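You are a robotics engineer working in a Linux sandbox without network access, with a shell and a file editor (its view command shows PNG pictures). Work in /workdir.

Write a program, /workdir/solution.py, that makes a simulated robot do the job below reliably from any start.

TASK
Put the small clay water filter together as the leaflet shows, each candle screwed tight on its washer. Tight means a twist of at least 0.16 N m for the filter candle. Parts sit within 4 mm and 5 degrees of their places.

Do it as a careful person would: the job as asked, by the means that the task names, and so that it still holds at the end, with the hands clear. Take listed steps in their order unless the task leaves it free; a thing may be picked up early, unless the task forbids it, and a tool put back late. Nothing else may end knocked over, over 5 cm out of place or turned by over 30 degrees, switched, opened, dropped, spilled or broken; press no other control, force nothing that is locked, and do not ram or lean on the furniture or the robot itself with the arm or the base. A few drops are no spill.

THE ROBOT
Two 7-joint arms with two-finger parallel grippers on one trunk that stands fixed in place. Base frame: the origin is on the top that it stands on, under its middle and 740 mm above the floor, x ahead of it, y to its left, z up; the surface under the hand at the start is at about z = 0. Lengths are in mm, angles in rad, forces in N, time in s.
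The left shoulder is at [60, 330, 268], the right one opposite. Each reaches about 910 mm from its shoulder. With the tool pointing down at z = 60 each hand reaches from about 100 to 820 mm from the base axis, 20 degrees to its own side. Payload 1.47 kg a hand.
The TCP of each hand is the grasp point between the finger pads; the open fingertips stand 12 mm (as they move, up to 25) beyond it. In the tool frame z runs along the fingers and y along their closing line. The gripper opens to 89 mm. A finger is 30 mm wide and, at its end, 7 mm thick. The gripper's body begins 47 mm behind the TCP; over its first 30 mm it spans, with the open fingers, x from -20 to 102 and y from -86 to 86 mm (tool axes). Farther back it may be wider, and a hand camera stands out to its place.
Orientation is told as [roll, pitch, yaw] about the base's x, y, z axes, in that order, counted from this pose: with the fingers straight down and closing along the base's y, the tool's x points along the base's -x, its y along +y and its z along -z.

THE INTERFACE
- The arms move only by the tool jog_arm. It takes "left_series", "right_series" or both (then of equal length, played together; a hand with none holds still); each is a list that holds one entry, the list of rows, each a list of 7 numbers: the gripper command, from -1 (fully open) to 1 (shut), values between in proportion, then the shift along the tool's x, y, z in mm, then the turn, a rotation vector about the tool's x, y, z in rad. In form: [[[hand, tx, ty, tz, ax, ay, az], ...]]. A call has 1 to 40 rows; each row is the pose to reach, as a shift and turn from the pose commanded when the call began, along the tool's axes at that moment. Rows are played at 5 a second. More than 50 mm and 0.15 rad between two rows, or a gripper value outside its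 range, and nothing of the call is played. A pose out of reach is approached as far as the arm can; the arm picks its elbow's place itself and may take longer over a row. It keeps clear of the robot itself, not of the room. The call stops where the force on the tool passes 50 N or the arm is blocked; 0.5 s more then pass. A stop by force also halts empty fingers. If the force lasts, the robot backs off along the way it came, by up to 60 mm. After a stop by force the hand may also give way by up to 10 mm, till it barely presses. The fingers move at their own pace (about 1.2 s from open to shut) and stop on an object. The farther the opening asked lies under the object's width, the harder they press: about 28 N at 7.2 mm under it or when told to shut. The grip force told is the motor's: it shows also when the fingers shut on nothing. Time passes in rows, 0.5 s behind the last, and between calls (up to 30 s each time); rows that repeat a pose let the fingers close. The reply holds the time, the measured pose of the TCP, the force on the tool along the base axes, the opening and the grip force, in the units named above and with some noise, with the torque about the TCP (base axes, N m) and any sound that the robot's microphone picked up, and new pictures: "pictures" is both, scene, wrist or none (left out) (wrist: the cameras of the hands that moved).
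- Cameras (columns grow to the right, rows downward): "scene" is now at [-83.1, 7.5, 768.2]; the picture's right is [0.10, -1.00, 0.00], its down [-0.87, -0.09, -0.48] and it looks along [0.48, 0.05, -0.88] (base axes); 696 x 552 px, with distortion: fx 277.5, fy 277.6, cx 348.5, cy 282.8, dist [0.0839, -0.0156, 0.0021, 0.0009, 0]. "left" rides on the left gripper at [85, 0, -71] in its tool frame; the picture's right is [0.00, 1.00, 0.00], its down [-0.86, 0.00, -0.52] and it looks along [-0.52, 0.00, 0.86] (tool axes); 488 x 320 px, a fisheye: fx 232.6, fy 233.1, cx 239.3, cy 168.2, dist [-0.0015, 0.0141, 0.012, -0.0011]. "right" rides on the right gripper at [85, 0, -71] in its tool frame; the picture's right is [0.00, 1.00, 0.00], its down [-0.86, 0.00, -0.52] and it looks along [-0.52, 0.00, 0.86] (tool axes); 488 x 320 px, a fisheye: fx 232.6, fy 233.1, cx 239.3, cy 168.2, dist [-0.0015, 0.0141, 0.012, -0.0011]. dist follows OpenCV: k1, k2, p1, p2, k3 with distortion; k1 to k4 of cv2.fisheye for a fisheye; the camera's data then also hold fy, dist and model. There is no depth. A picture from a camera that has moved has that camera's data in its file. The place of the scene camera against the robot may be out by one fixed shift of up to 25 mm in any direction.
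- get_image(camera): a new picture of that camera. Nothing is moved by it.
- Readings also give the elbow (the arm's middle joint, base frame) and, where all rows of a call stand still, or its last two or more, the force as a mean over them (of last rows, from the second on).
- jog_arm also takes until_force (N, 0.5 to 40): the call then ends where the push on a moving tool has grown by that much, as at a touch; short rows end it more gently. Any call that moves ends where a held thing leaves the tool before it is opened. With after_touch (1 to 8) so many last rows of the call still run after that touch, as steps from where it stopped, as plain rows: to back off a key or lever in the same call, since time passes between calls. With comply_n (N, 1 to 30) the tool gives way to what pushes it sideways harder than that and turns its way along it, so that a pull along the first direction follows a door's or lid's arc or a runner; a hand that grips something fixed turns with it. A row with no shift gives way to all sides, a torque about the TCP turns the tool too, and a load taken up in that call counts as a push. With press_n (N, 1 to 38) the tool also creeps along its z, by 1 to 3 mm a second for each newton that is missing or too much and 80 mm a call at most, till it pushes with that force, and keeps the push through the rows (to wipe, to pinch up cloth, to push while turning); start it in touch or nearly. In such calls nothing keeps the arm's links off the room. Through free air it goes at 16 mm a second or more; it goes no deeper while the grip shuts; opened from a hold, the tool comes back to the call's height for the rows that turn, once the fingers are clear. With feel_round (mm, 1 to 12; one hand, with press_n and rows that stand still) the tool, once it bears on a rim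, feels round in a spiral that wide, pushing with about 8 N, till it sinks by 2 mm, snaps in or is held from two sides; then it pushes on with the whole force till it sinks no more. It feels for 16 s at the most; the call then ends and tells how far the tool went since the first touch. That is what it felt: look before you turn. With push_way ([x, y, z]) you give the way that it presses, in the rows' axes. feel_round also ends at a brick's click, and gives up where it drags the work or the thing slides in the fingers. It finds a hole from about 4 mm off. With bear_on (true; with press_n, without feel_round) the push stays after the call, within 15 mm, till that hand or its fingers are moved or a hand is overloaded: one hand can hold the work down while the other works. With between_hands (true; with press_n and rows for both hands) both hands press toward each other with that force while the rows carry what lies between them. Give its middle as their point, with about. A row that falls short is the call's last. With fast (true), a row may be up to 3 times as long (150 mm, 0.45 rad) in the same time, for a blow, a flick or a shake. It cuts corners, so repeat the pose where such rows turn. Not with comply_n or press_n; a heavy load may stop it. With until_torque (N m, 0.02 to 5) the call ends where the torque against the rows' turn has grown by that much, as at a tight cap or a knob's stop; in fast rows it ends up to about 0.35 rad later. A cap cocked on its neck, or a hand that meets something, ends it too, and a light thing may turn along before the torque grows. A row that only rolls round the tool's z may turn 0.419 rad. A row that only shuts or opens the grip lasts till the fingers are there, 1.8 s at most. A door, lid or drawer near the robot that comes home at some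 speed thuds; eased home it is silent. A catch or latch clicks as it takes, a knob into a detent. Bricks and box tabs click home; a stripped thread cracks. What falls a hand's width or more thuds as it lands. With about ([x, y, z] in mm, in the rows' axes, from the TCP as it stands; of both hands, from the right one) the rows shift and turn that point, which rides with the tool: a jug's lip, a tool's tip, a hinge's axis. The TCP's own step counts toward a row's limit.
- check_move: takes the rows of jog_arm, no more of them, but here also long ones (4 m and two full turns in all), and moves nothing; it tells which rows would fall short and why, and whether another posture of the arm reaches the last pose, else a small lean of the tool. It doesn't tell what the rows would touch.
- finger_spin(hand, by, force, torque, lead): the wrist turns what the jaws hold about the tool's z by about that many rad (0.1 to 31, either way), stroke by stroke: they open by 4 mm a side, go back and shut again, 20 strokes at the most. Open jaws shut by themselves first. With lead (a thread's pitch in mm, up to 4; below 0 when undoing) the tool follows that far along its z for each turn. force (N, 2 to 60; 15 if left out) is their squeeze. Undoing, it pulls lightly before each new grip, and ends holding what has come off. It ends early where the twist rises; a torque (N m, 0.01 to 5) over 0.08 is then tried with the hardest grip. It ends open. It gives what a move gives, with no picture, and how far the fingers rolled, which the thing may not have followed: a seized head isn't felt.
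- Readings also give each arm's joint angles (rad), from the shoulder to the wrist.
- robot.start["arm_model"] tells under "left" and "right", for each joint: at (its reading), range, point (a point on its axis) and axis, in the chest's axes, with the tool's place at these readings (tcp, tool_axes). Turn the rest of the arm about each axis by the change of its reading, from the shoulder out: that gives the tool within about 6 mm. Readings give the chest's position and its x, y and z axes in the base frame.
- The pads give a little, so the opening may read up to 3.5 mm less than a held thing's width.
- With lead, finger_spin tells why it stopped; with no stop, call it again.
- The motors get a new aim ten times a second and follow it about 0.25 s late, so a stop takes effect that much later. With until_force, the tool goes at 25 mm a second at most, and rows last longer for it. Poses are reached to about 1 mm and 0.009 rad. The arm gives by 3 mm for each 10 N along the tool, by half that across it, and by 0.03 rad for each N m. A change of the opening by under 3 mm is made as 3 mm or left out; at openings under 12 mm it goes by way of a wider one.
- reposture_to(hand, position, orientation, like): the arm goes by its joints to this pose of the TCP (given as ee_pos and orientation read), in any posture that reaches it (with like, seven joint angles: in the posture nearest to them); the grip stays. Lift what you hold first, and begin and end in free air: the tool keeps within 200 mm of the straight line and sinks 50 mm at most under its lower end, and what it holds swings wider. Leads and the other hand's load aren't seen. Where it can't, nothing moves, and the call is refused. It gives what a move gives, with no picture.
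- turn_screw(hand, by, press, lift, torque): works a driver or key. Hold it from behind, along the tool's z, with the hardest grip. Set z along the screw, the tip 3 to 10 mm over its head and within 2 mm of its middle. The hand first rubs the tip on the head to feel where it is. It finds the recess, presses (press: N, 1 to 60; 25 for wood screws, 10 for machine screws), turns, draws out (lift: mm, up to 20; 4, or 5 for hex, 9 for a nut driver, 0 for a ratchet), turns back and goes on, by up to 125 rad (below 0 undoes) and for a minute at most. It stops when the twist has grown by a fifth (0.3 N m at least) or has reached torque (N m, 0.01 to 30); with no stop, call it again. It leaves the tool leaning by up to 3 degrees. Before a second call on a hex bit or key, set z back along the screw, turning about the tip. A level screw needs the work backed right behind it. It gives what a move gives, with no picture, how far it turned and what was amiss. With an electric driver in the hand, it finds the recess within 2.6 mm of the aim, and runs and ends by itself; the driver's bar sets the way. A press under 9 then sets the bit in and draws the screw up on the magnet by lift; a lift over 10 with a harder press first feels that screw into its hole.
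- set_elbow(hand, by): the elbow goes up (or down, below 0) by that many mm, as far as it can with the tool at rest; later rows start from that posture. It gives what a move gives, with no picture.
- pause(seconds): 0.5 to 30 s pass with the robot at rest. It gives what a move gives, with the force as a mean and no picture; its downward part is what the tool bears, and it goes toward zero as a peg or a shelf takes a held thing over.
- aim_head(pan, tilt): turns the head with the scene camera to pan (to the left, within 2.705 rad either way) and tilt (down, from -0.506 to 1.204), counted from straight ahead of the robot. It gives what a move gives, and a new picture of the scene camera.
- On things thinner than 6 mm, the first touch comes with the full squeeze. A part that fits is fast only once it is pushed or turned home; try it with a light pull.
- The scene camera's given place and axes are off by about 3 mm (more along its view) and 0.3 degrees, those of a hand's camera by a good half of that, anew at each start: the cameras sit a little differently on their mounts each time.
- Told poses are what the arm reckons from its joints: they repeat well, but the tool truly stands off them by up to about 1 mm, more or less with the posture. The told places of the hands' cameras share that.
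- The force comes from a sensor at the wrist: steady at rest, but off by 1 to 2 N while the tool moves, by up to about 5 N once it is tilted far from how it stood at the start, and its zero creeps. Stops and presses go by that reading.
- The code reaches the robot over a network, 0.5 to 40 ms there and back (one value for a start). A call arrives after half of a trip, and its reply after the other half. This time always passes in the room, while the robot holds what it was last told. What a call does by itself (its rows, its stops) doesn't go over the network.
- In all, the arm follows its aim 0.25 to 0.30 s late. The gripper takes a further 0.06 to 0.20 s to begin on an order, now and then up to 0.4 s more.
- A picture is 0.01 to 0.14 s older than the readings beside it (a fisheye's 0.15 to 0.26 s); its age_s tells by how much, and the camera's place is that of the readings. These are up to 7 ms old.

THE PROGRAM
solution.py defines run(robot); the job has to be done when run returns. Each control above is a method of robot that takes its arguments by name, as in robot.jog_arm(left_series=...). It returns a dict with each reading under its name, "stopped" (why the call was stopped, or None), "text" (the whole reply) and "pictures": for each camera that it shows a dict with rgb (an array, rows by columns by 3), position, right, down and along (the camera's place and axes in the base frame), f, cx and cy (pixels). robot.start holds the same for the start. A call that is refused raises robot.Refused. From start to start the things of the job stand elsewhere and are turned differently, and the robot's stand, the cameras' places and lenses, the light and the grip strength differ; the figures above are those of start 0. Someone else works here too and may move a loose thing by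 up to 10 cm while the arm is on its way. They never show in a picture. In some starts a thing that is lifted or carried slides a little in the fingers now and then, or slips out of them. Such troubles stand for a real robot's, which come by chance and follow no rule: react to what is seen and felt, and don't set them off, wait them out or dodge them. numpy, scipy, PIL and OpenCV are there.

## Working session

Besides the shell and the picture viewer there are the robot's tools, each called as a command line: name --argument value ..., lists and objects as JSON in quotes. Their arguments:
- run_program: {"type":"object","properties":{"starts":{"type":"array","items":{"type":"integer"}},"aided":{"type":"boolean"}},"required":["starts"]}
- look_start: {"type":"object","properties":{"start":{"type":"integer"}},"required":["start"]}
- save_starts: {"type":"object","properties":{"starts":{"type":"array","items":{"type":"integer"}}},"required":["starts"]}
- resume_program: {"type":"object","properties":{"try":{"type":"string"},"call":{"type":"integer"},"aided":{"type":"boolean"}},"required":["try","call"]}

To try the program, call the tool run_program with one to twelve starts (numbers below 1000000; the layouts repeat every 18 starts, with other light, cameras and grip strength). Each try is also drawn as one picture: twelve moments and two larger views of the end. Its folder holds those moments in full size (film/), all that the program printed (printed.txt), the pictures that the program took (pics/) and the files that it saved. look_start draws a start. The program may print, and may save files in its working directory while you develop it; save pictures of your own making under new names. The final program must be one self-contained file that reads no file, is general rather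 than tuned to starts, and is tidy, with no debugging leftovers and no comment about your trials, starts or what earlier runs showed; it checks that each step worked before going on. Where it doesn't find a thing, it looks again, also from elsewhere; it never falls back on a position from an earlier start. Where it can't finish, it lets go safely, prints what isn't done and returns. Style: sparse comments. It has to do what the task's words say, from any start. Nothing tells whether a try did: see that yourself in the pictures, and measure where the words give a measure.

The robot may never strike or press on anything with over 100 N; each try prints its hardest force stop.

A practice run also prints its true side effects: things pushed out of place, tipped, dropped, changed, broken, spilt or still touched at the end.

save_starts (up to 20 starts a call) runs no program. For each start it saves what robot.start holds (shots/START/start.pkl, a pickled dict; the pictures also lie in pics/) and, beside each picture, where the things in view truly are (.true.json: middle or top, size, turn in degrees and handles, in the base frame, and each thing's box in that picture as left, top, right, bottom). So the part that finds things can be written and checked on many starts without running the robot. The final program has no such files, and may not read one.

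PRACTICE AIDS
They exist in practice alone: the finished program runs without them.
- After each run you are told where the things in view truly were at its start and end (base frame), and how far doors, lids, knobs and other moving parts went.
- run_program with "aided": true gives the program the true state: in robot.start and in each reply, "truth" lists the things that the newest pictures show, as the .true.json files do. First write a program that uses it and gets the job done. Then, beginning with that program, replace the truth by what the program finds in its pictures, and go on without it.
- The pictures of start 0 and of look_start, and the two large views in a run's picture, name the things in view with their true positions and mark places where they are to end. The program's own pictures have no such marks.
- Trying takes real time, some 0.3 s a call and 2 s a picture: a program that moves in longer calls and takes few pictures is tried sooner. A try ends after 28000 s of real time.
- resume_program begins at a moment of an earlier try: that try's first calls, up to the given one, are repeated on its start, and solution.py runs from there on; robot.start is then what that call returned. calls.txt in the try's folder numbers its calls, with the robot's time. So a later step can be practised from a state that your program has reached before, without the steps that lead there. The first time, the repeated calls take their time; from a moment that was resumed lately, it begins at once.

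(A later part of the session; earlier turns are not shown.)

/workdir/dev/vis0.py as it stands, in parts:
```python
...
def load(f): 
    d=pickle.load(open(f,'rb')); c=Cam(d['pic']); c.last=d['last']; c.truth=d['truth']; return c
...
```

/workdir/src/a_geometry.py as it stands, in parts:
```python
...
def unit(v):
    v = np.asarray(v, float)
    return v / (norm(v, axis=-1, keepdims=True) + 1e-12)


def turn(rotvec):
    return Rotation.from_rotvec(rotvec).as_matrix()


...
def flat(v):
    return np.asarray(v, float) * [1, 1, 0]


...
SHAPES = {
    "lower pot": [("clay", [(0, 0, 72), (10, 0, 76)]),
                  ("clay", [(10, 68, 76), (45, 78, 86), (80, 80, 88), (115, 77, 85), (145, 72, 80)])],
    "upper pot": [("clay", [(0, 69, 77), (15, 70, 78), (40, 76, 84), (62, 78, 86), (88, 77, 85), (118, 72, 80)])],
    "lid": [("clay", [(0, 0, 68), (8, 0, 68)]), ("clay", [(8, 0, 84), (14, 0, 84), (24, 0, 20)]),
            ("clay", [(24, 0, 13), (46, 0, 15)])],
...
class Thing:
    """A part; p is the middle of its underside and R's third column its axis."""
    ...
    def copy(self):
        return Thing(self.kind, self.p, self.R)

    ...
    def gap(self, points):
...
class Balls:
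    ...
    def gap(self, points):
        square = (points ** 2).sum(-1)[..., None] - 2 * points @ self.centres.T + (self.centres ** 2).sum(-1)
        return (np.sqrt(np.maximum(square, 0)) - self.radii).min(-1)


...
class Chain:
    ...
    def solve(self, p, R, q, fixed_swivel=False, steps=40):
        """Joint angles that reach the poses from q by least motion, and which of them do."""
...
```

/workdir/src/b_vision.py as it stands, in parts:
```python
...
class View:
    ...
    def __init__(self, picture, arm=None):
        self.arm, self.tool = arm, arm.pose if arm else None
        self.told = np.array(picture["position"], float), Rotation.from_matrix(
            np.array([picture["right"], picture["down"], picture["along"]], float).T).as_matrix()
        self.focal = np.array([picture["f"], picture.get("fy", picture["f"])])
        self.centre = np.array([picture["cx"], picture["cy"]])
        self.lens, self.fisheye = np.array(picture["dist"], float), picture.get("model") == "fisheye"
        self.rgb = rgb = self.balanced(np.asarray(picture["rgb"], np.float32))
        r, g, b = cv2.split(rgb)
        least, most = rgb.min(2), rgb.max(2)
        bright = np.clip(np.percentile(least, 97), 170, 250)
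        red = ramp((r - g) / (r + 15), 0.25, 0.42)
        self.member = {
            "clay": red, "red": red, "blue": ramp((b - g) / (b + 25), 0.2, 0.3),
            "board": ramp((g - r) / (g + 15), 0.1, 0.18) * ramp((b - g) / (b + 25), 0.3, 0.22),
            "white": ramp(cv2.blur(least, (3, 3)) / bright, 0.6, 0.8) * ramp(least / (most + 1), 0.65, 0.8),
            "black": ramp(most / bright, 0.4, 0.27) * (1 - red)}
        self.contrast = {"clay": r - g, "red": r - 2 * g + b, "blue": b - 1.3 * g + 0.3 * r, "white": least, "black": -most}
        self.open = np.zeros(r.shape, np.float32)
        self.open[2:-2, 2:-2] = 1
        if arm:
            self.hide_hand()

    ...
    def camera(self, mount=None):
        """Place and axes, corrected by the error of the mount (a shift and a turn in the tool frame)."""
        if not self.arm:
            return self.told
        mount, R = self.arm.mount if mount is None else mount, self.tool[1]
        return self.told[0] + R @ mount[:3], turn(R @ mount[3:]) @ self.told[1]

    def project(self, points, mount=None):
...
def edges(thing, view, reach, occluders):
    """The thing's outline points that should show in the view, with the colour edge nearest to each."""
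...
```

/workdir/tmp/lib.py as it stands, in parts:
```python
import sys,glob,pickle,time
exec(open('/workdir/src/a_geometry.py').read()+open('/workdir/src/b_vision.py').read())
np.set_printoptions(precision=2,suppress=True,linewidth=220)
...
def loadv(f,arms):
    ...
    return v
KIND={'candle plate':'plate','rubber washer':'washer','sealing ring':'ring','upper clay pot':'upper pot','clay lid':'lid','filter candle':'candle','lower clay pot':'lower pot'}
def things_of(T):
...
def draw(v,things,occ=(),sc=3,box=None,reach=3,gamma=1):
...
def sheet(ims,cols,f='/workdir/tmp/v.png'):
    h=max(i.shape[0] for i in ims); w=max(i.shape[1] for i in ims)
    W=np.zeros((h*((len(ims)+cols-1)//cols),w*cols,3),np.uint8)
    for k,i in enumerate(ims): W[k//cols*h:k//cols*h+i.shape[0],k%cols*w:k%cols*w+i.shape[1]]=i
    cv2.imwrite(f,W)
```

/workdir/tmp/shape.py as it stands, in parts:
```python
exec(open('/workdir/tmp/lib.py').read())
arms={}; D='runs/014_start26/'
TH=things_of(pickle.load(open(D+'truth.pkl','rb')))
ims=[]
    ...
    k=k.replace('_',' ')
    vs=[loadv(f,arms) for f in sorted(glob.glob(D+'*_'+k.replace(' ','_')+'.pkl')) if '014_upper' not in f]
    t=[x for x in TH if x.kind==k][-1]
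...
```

View /workdir/tmp/v.png

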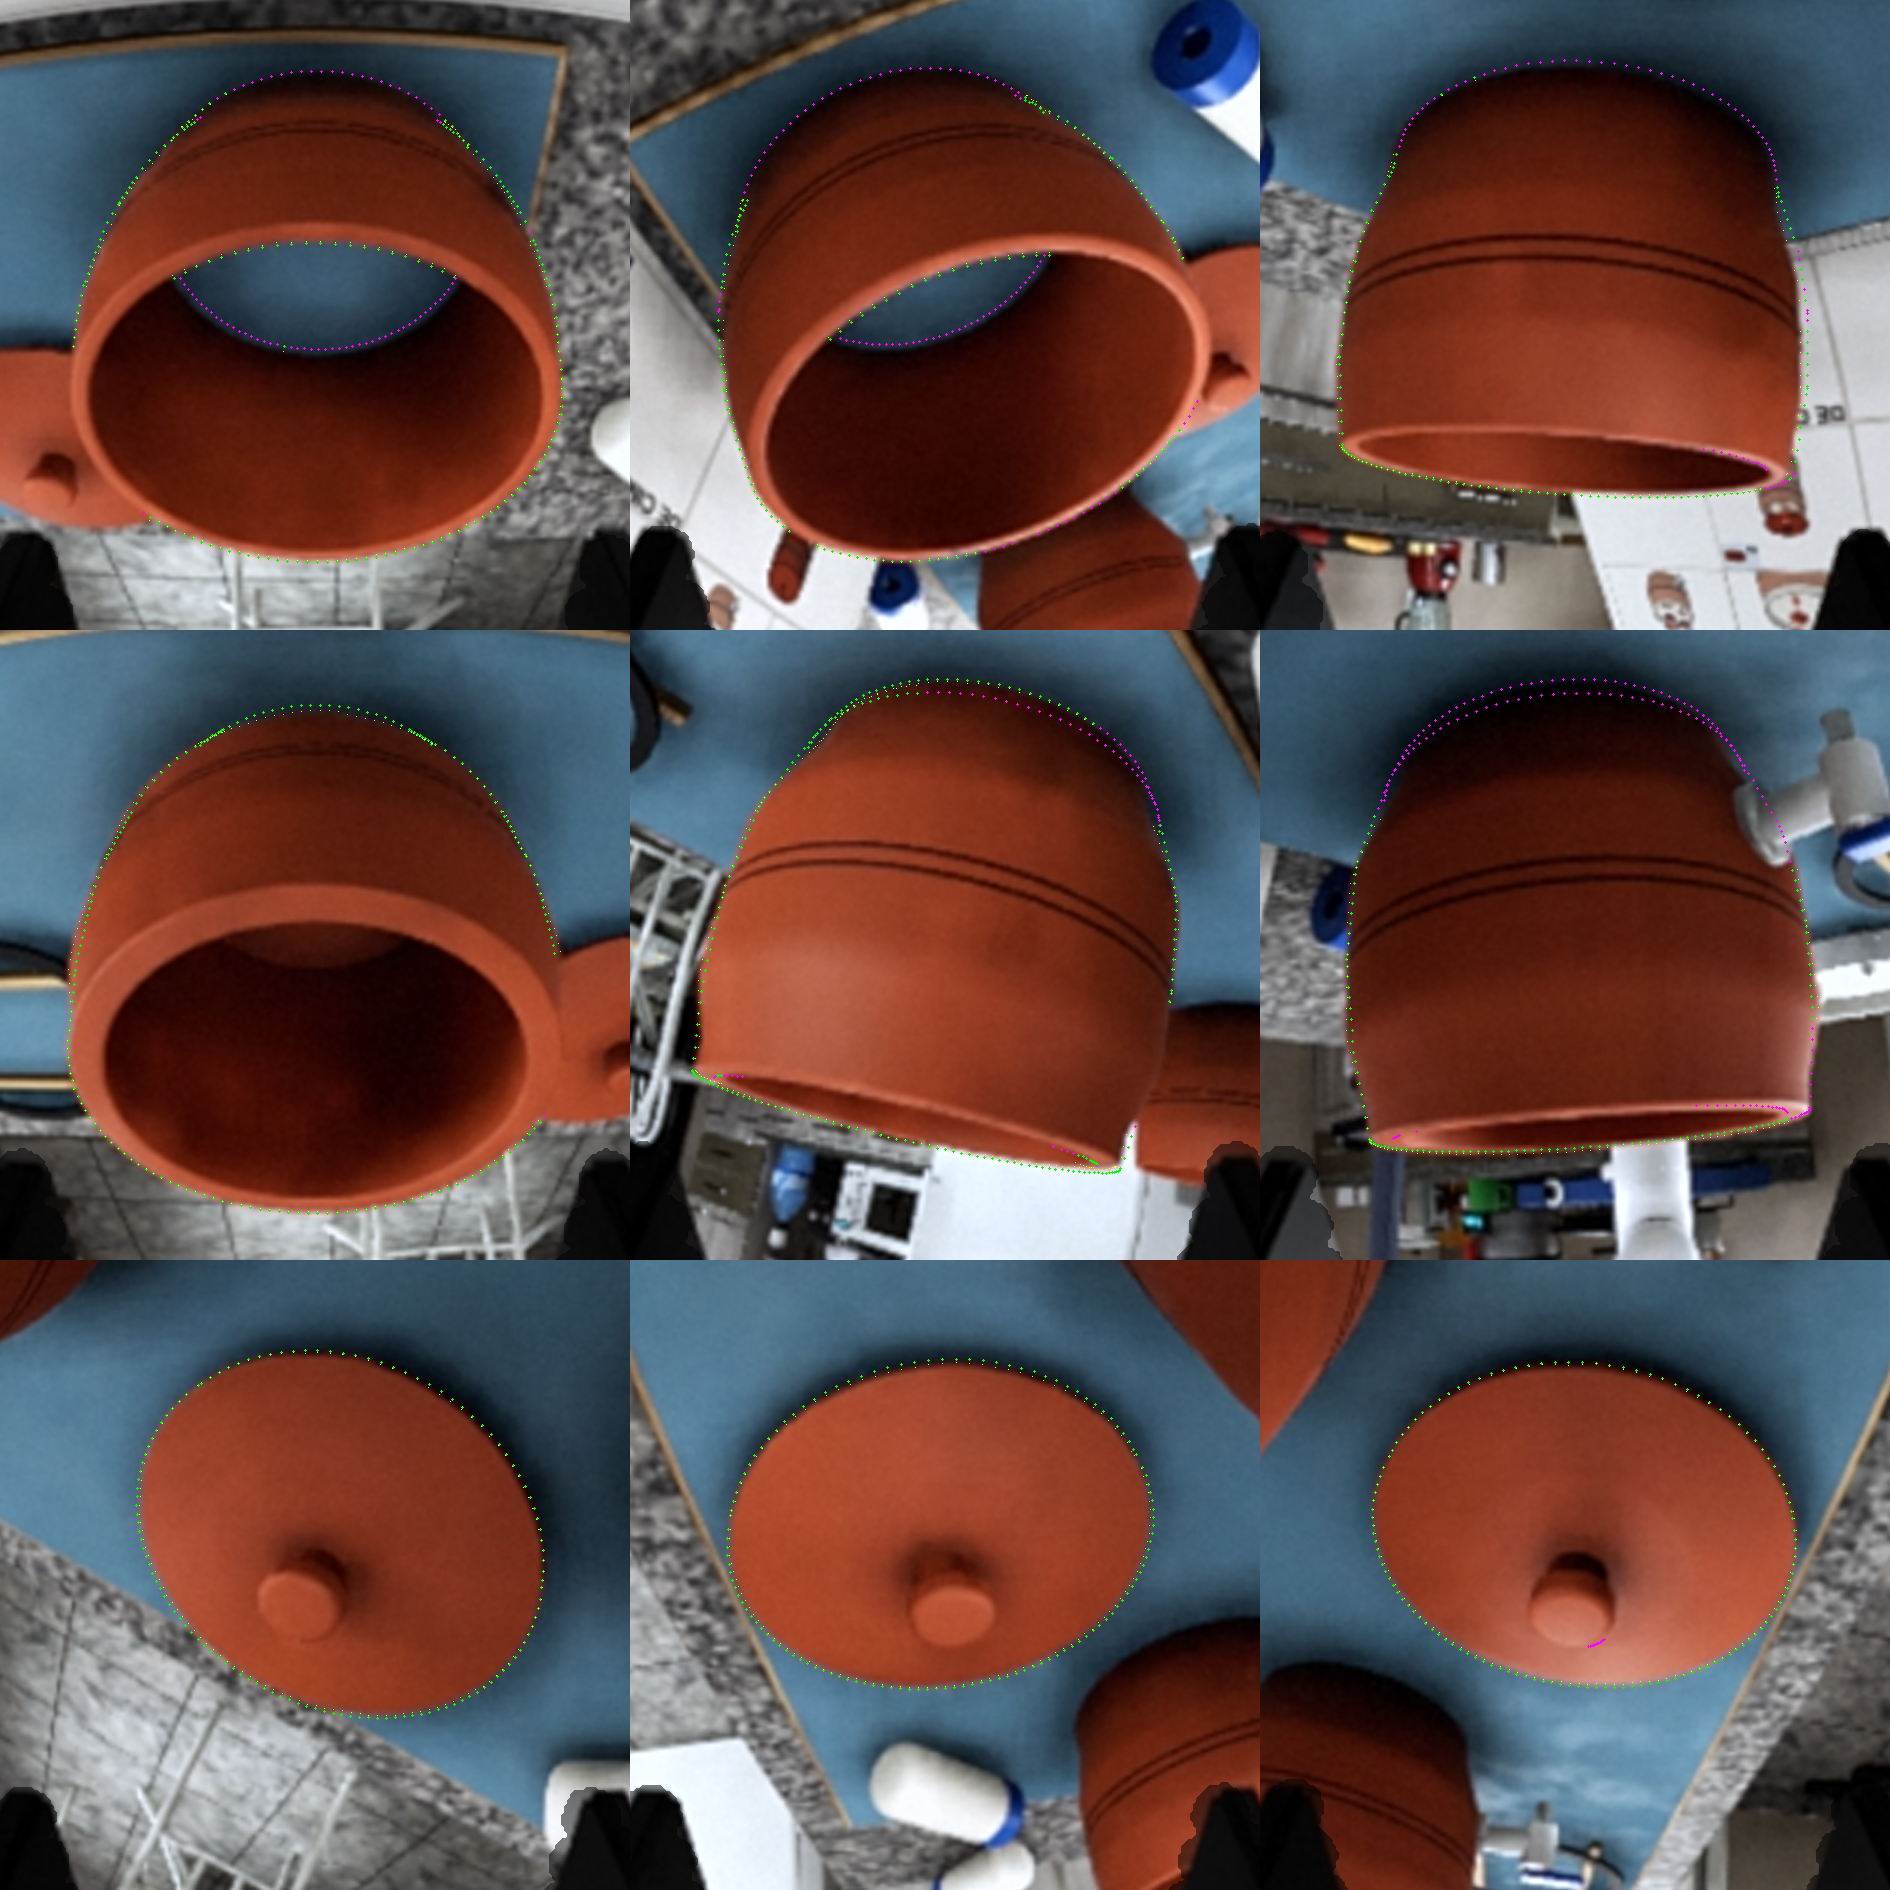

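```bash
cd /workdir; python3 - <<'E'
s=open('src/b_vision.py').read()
s=s.replace('''        self.contrast = {"clay": r - g, "red": r - 2 * g + b, "blue": b - 1.3 * g + 0.3 * r, "white": least, "black": -most}
''','''        self.contrast = {"clay": 22 * (np.sqrt(r + 4) - np.sqrt(g + 4)), "red": r - 2 * g + b,
                         "blue": b - 1.2 * g + 0.2 * r, "white": least, "black": -most}
''')
open('src/b_vision.py','w').write(s)
E
cat > tmp/shape2.py <<'E'
exec(open('/workdir/tmp/lib.py').read())
from scipy.optimize import least_squares
arms={}; D='runs/014_start26/'
SHAPES.update({
 "lower pot": [("clay", [(0,0,72),(20,0,78)]),("clay", [(20,66,78),(35,70,83),(50,74,87),(80,76,88),(112,74,87),(130,70,83),(145,67,80)])],
 "upper pot": [("clay", [(0,72,77),(14,72,78),(28,74,81),(42,76,84),(62,78,86),(88,77,85),(103,75,82),(118,72,80)])],
 "lid": [("clay", [(0,0,68),(9,0,68)]),("clay",[(9,0,84),(13,0,84),(24,0,20)]),("clay",[(24,0,13),(46,0,15)])],
 "candle": [("blue", [(0, 0, 22.2), (14, 0, 22.2)]), ("white", [(14, 0, 22), (50,0,22),(84, 0, 22), (91, 0, 16)])]})
TH=things_of(pickle.load(open(D+'truth.pkl','rb'))); P0=[t.p.copy() for t in TH]
vs=[loadv(f,arms) for f in sorted(glob.glob(D+'0*.pkl'))[2:] if '014_upper' not in f]
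sc=np.array([1,1,1,100,100,100])
for it in range(6):
    M=[]
    for i,t in enumerate(TH):
        for v in vs:
            if norm(v.camera()[0]-t.middle)>(420 if t.radius>50 else 280): continue
            m=edges(t,v,5 if it<2 else 3,[o for o in TH if o is not t and o.gap(t.middle)<300]); m=m[m[:,7]>.5]
            if len(m)>10: M.append((i,v,m))
    # linear system
    kinds=list(SHAPES); col={}; n=12+5*len(TH)
    for k in kinds:
        for si,(_,rows) in enumerate(SHAPES[k]):
            for ri in range(len(rows)): col[k,si,ri]=n; n+=3
    A=[];b=[]
    for i,v,m in M:
        t=TH[i]; X=m[:,:3]@t.R.T+t.p; uv=v.project(X); N=m[:,5:7]
        d=lambda dX,mo=None: np.sum((v.project(X+dX*.01,mo)-uv)*N,1)*100
        J=np.zeros((len(m),n)); o=0 if v.arm.hand=='left' else 6
        for j in range(6): J[:,o+j]=d(0,v.arm.mount+np.eye(6)[j]*.01/sc)
        for j in range(3): J[:,12+5*i+j]=d(np.eye(3)[j])
        for j in range(2): J[:,12+5*i+3+j]=d(np.cross(t.R[:,j]/100,X-t.middle))
        jr=d(unit(flat(m[:,:3]))@t.R.T); jh=d(t.axis); r=np.hypot(m[:,0],m[:,1]); h=m[:,2]; used=np.zeros(len(m),bool)
        for si,(_,rows) in enumerate(t.sections):
          for side in (2,1):
            on=(~used)&(h>rows[0,0]-1e-6)&(h<rows[-1,0]+1e-6)&(abs(r-np.interp(h,rows[:,0],rows[:,side]))<1e-4); used|=on
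            for ri in range(len(rows)):
                w=np.interp(h,rows[:,0],np.eye(len(rows))[ri])*on; c=col[t.kind,si,ri]
                J[:,c+side]+=w*jr; J[:,c]+=w*jh
        A.append(J); b.append(np.sum((m[:,3:5]-uv)*N,1))
    A=np.vstack(A);b=np.concatenate(b); pr=np.zeros(n); tg=np.zeros(n); pr[:12]=.3; tg[:12]=-np.r_[arms['left'].mount*sc,arms['right'].mount*sc]
    for i,t in enumerate(TH):
        pr[12+5*i:17+5*i]=[.5,.5,30,30,30] if t.tilt<20 else [.5,.5,3,.1,.1]; tg[12+5*i:15+5*i]=P0[i]-t.p
    for (k,si,ri),c in col.items():
        rows=SHAPES[k][si][1]; inner=0<ri<len(rows)-1
        pr[c:c+3]=[100 if (inner and k not in('lid','candle')) or (si==0 and ri==0) else 1.5,1,1]
    w=np.ones(len(b))
    for _ in range(6):
        x=np.linalg.solve((A*w[:,None]).T@A+np.diag(pr**2),(A*w[:,None]).T@b+pr**2*tg); w=1/(1+((b-A@x)/.5)**2)
    arms['left'].mount+=x[:6]/sc; arms['right'].mount+=x[6:12]/sc
    for (k,si,ri),c in col.items():
        row=np.array(SHAPES[k][si][1][ri],float); SHAPES[k][si][1][ri]=tuple(row+x[c:c+3]*[1,row[1]>0,1])
    for i,t in enumerate(TH):
        mid=t.middle+x[12+5*i:15+5*i]; R=t.R@turn(np.r_[x[15+5*i:17+5*i]/100,0]); TH[i]=Thing(t.kind,mid-R[:,2]*t.height/2,R)
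    print(it,len(b),'mad',np.median(abs(b-A@x)).round(3),arms['left'].mount*[1,1,1,57,57,57],arms['right'].mount*[1,1,1,57,57,57])
for k in kinds: print(k,[(c,[tuple(np.round(r,1).tolist()) for r in rows]) for c,rows in SHAPES[k]])
for t,p in zip(TH,P0): print(t.kind,t.p-p,round(t.tilt,1),end='; ')
pickle.dump((SHAPES,[(t.kind,t.p,t.R) for t in TH],{h:a.mount for h,a in arms.items()}),open('tmp/fit26.pkl','wb'))
g=lambda n:[v for v in vs if n in v.name][0]
near_=lambda k,v:min([t for t in TH if t.kind==k],key=lambda t:norm(t.p-v.camera()[0]))
sheet([draw(g(n),[near_(k,g(n))],TH,s,630) for n,k,s in(('019','candle',4),('022','candle',5),('031','plate',3),('036','plate',3),('039','ring',4),('042','ring',4),('044','washer',8),('047','washer',8),('013','upper pot',3))],3)
E
python3 tmp/shape2.py
```

```text
0 15070 mad 0.398 [ 1.61  0.16 -2.41 -0.14 -0.23  0.03] [-0.16 -1.16  1.41 -0.03 -0.21 -0.05]
1 15826 mad 0.415 [ 1.64  0.09 -2.56 -0.16 -0.23  0.03] [-0.28 -1.33  1.47 -0.06 -0.19 -0.08]
2 14957 mad 0.402 [ 1.65  0.07 -2.56 -0.17 -0.23  0.02] [-0.24 -1.3   1.44 -0.05 -0.2  -0.08]
3 14981 mad 0.404 [ 1.64  0.07 -2.58 -0.17 -0.23  0.02] [-0.24 -1.3   1.43 -0.05 -0.2  -0.08]
4 14993 mad 0.405 [ 1.64  0.06 -2.57 -0.17 -0.23  0.02] [-0.24 -1.28  1.44 -0.05 -0.2  -0.08]
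5 15024 mad 0.405 [ 1.65  0.06 -2.56 -0.17 -0.23  0.02] [-0.26 -1.28  1.44 -0.05 -0.19 -0.08]
lower pot [('clay', [(-0.0, 0.0, 70.2), (18.8, 0.0, 76.1)]), ('clay', [(17.3, 65.6, 77.0), (35.0, 70.0, 82.4), (50.0, 74.0, 87.6), (80.0, 76.0, 88.0), (112.0, 74.0, 87.1), (130.0, 70.0, 81.1), (143.0, 69.5, 80.0)])]
upper pot [('clay', [(0.0, 73.5, 77.7), (14.0, 71.1, 81.3), (28.0, 74.0, 82.3), (42.0, 76.0, 84.9), (62.0, 78.0, 86.0), (88.0, 77.0, 86.0), (103.0, 75.0, 83.2), (116.1, 74.0, 81.3)])]
lid [('clay', [(0.0, 0.0, 68.0), (9.0, 0.0, 68.0)]), ('clay', [(9.3, 0.0, 84.4), (12.2, 0.0, 83.9), (24.0, 0.0, 20.0)]), ('clay', [(24.0, 0.0, 13.0), (46.0, 0.0, 15.0)])]
plate [('white', [(0.0, 0.0, 71.0), (13.4, 0.0, 70.9)]), ('white', [(7.8, 0.0, 83.6), (10.2, 0.0, 84.0)]), ('white', [(8.2, 85.9, 84.0), (30.3, 80.1, 83.9)])]
ring [('black', [(-0.0, 68.1, 79.4), (3.8, 68.3, 79.2)])]
washer [('red', [(-0.0, 8.5, 17.6), (3.9, 7.3, 18.1)])]
candle [('blue', [(-0.0, 0.0, 22.3), (15.4, 0.0, 22.9)]), ('white', [(14.9, 0.0, 22.0), (50.6, 0.0, 22.1), (83.6, 0.0, 21.9), (90.0, 0.0, 15.9)])]
plate [-1.05  0.35  0.01] 0.0; washer [-1.26  0.35  0.01] 0.0; washer [-1.11  0.58 -0.01] 0.0; washer [-1.16  0.4  -0.01] 0.0; ring [-1.03  0.29 -0.07] 0.0; upper pot [-1.05 -0.57  0.01] 0.0; lid [-1.28 -0.74  0.  ] 0.0; candle [-0.64 -0.62 -0.15] 89.4; candle [0. 0. 0.] 90.0; candle [-1.32 -0.14  0.19] 90.4; lower pot [-0.98 -0.41 -0.01] 0.1; 
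```

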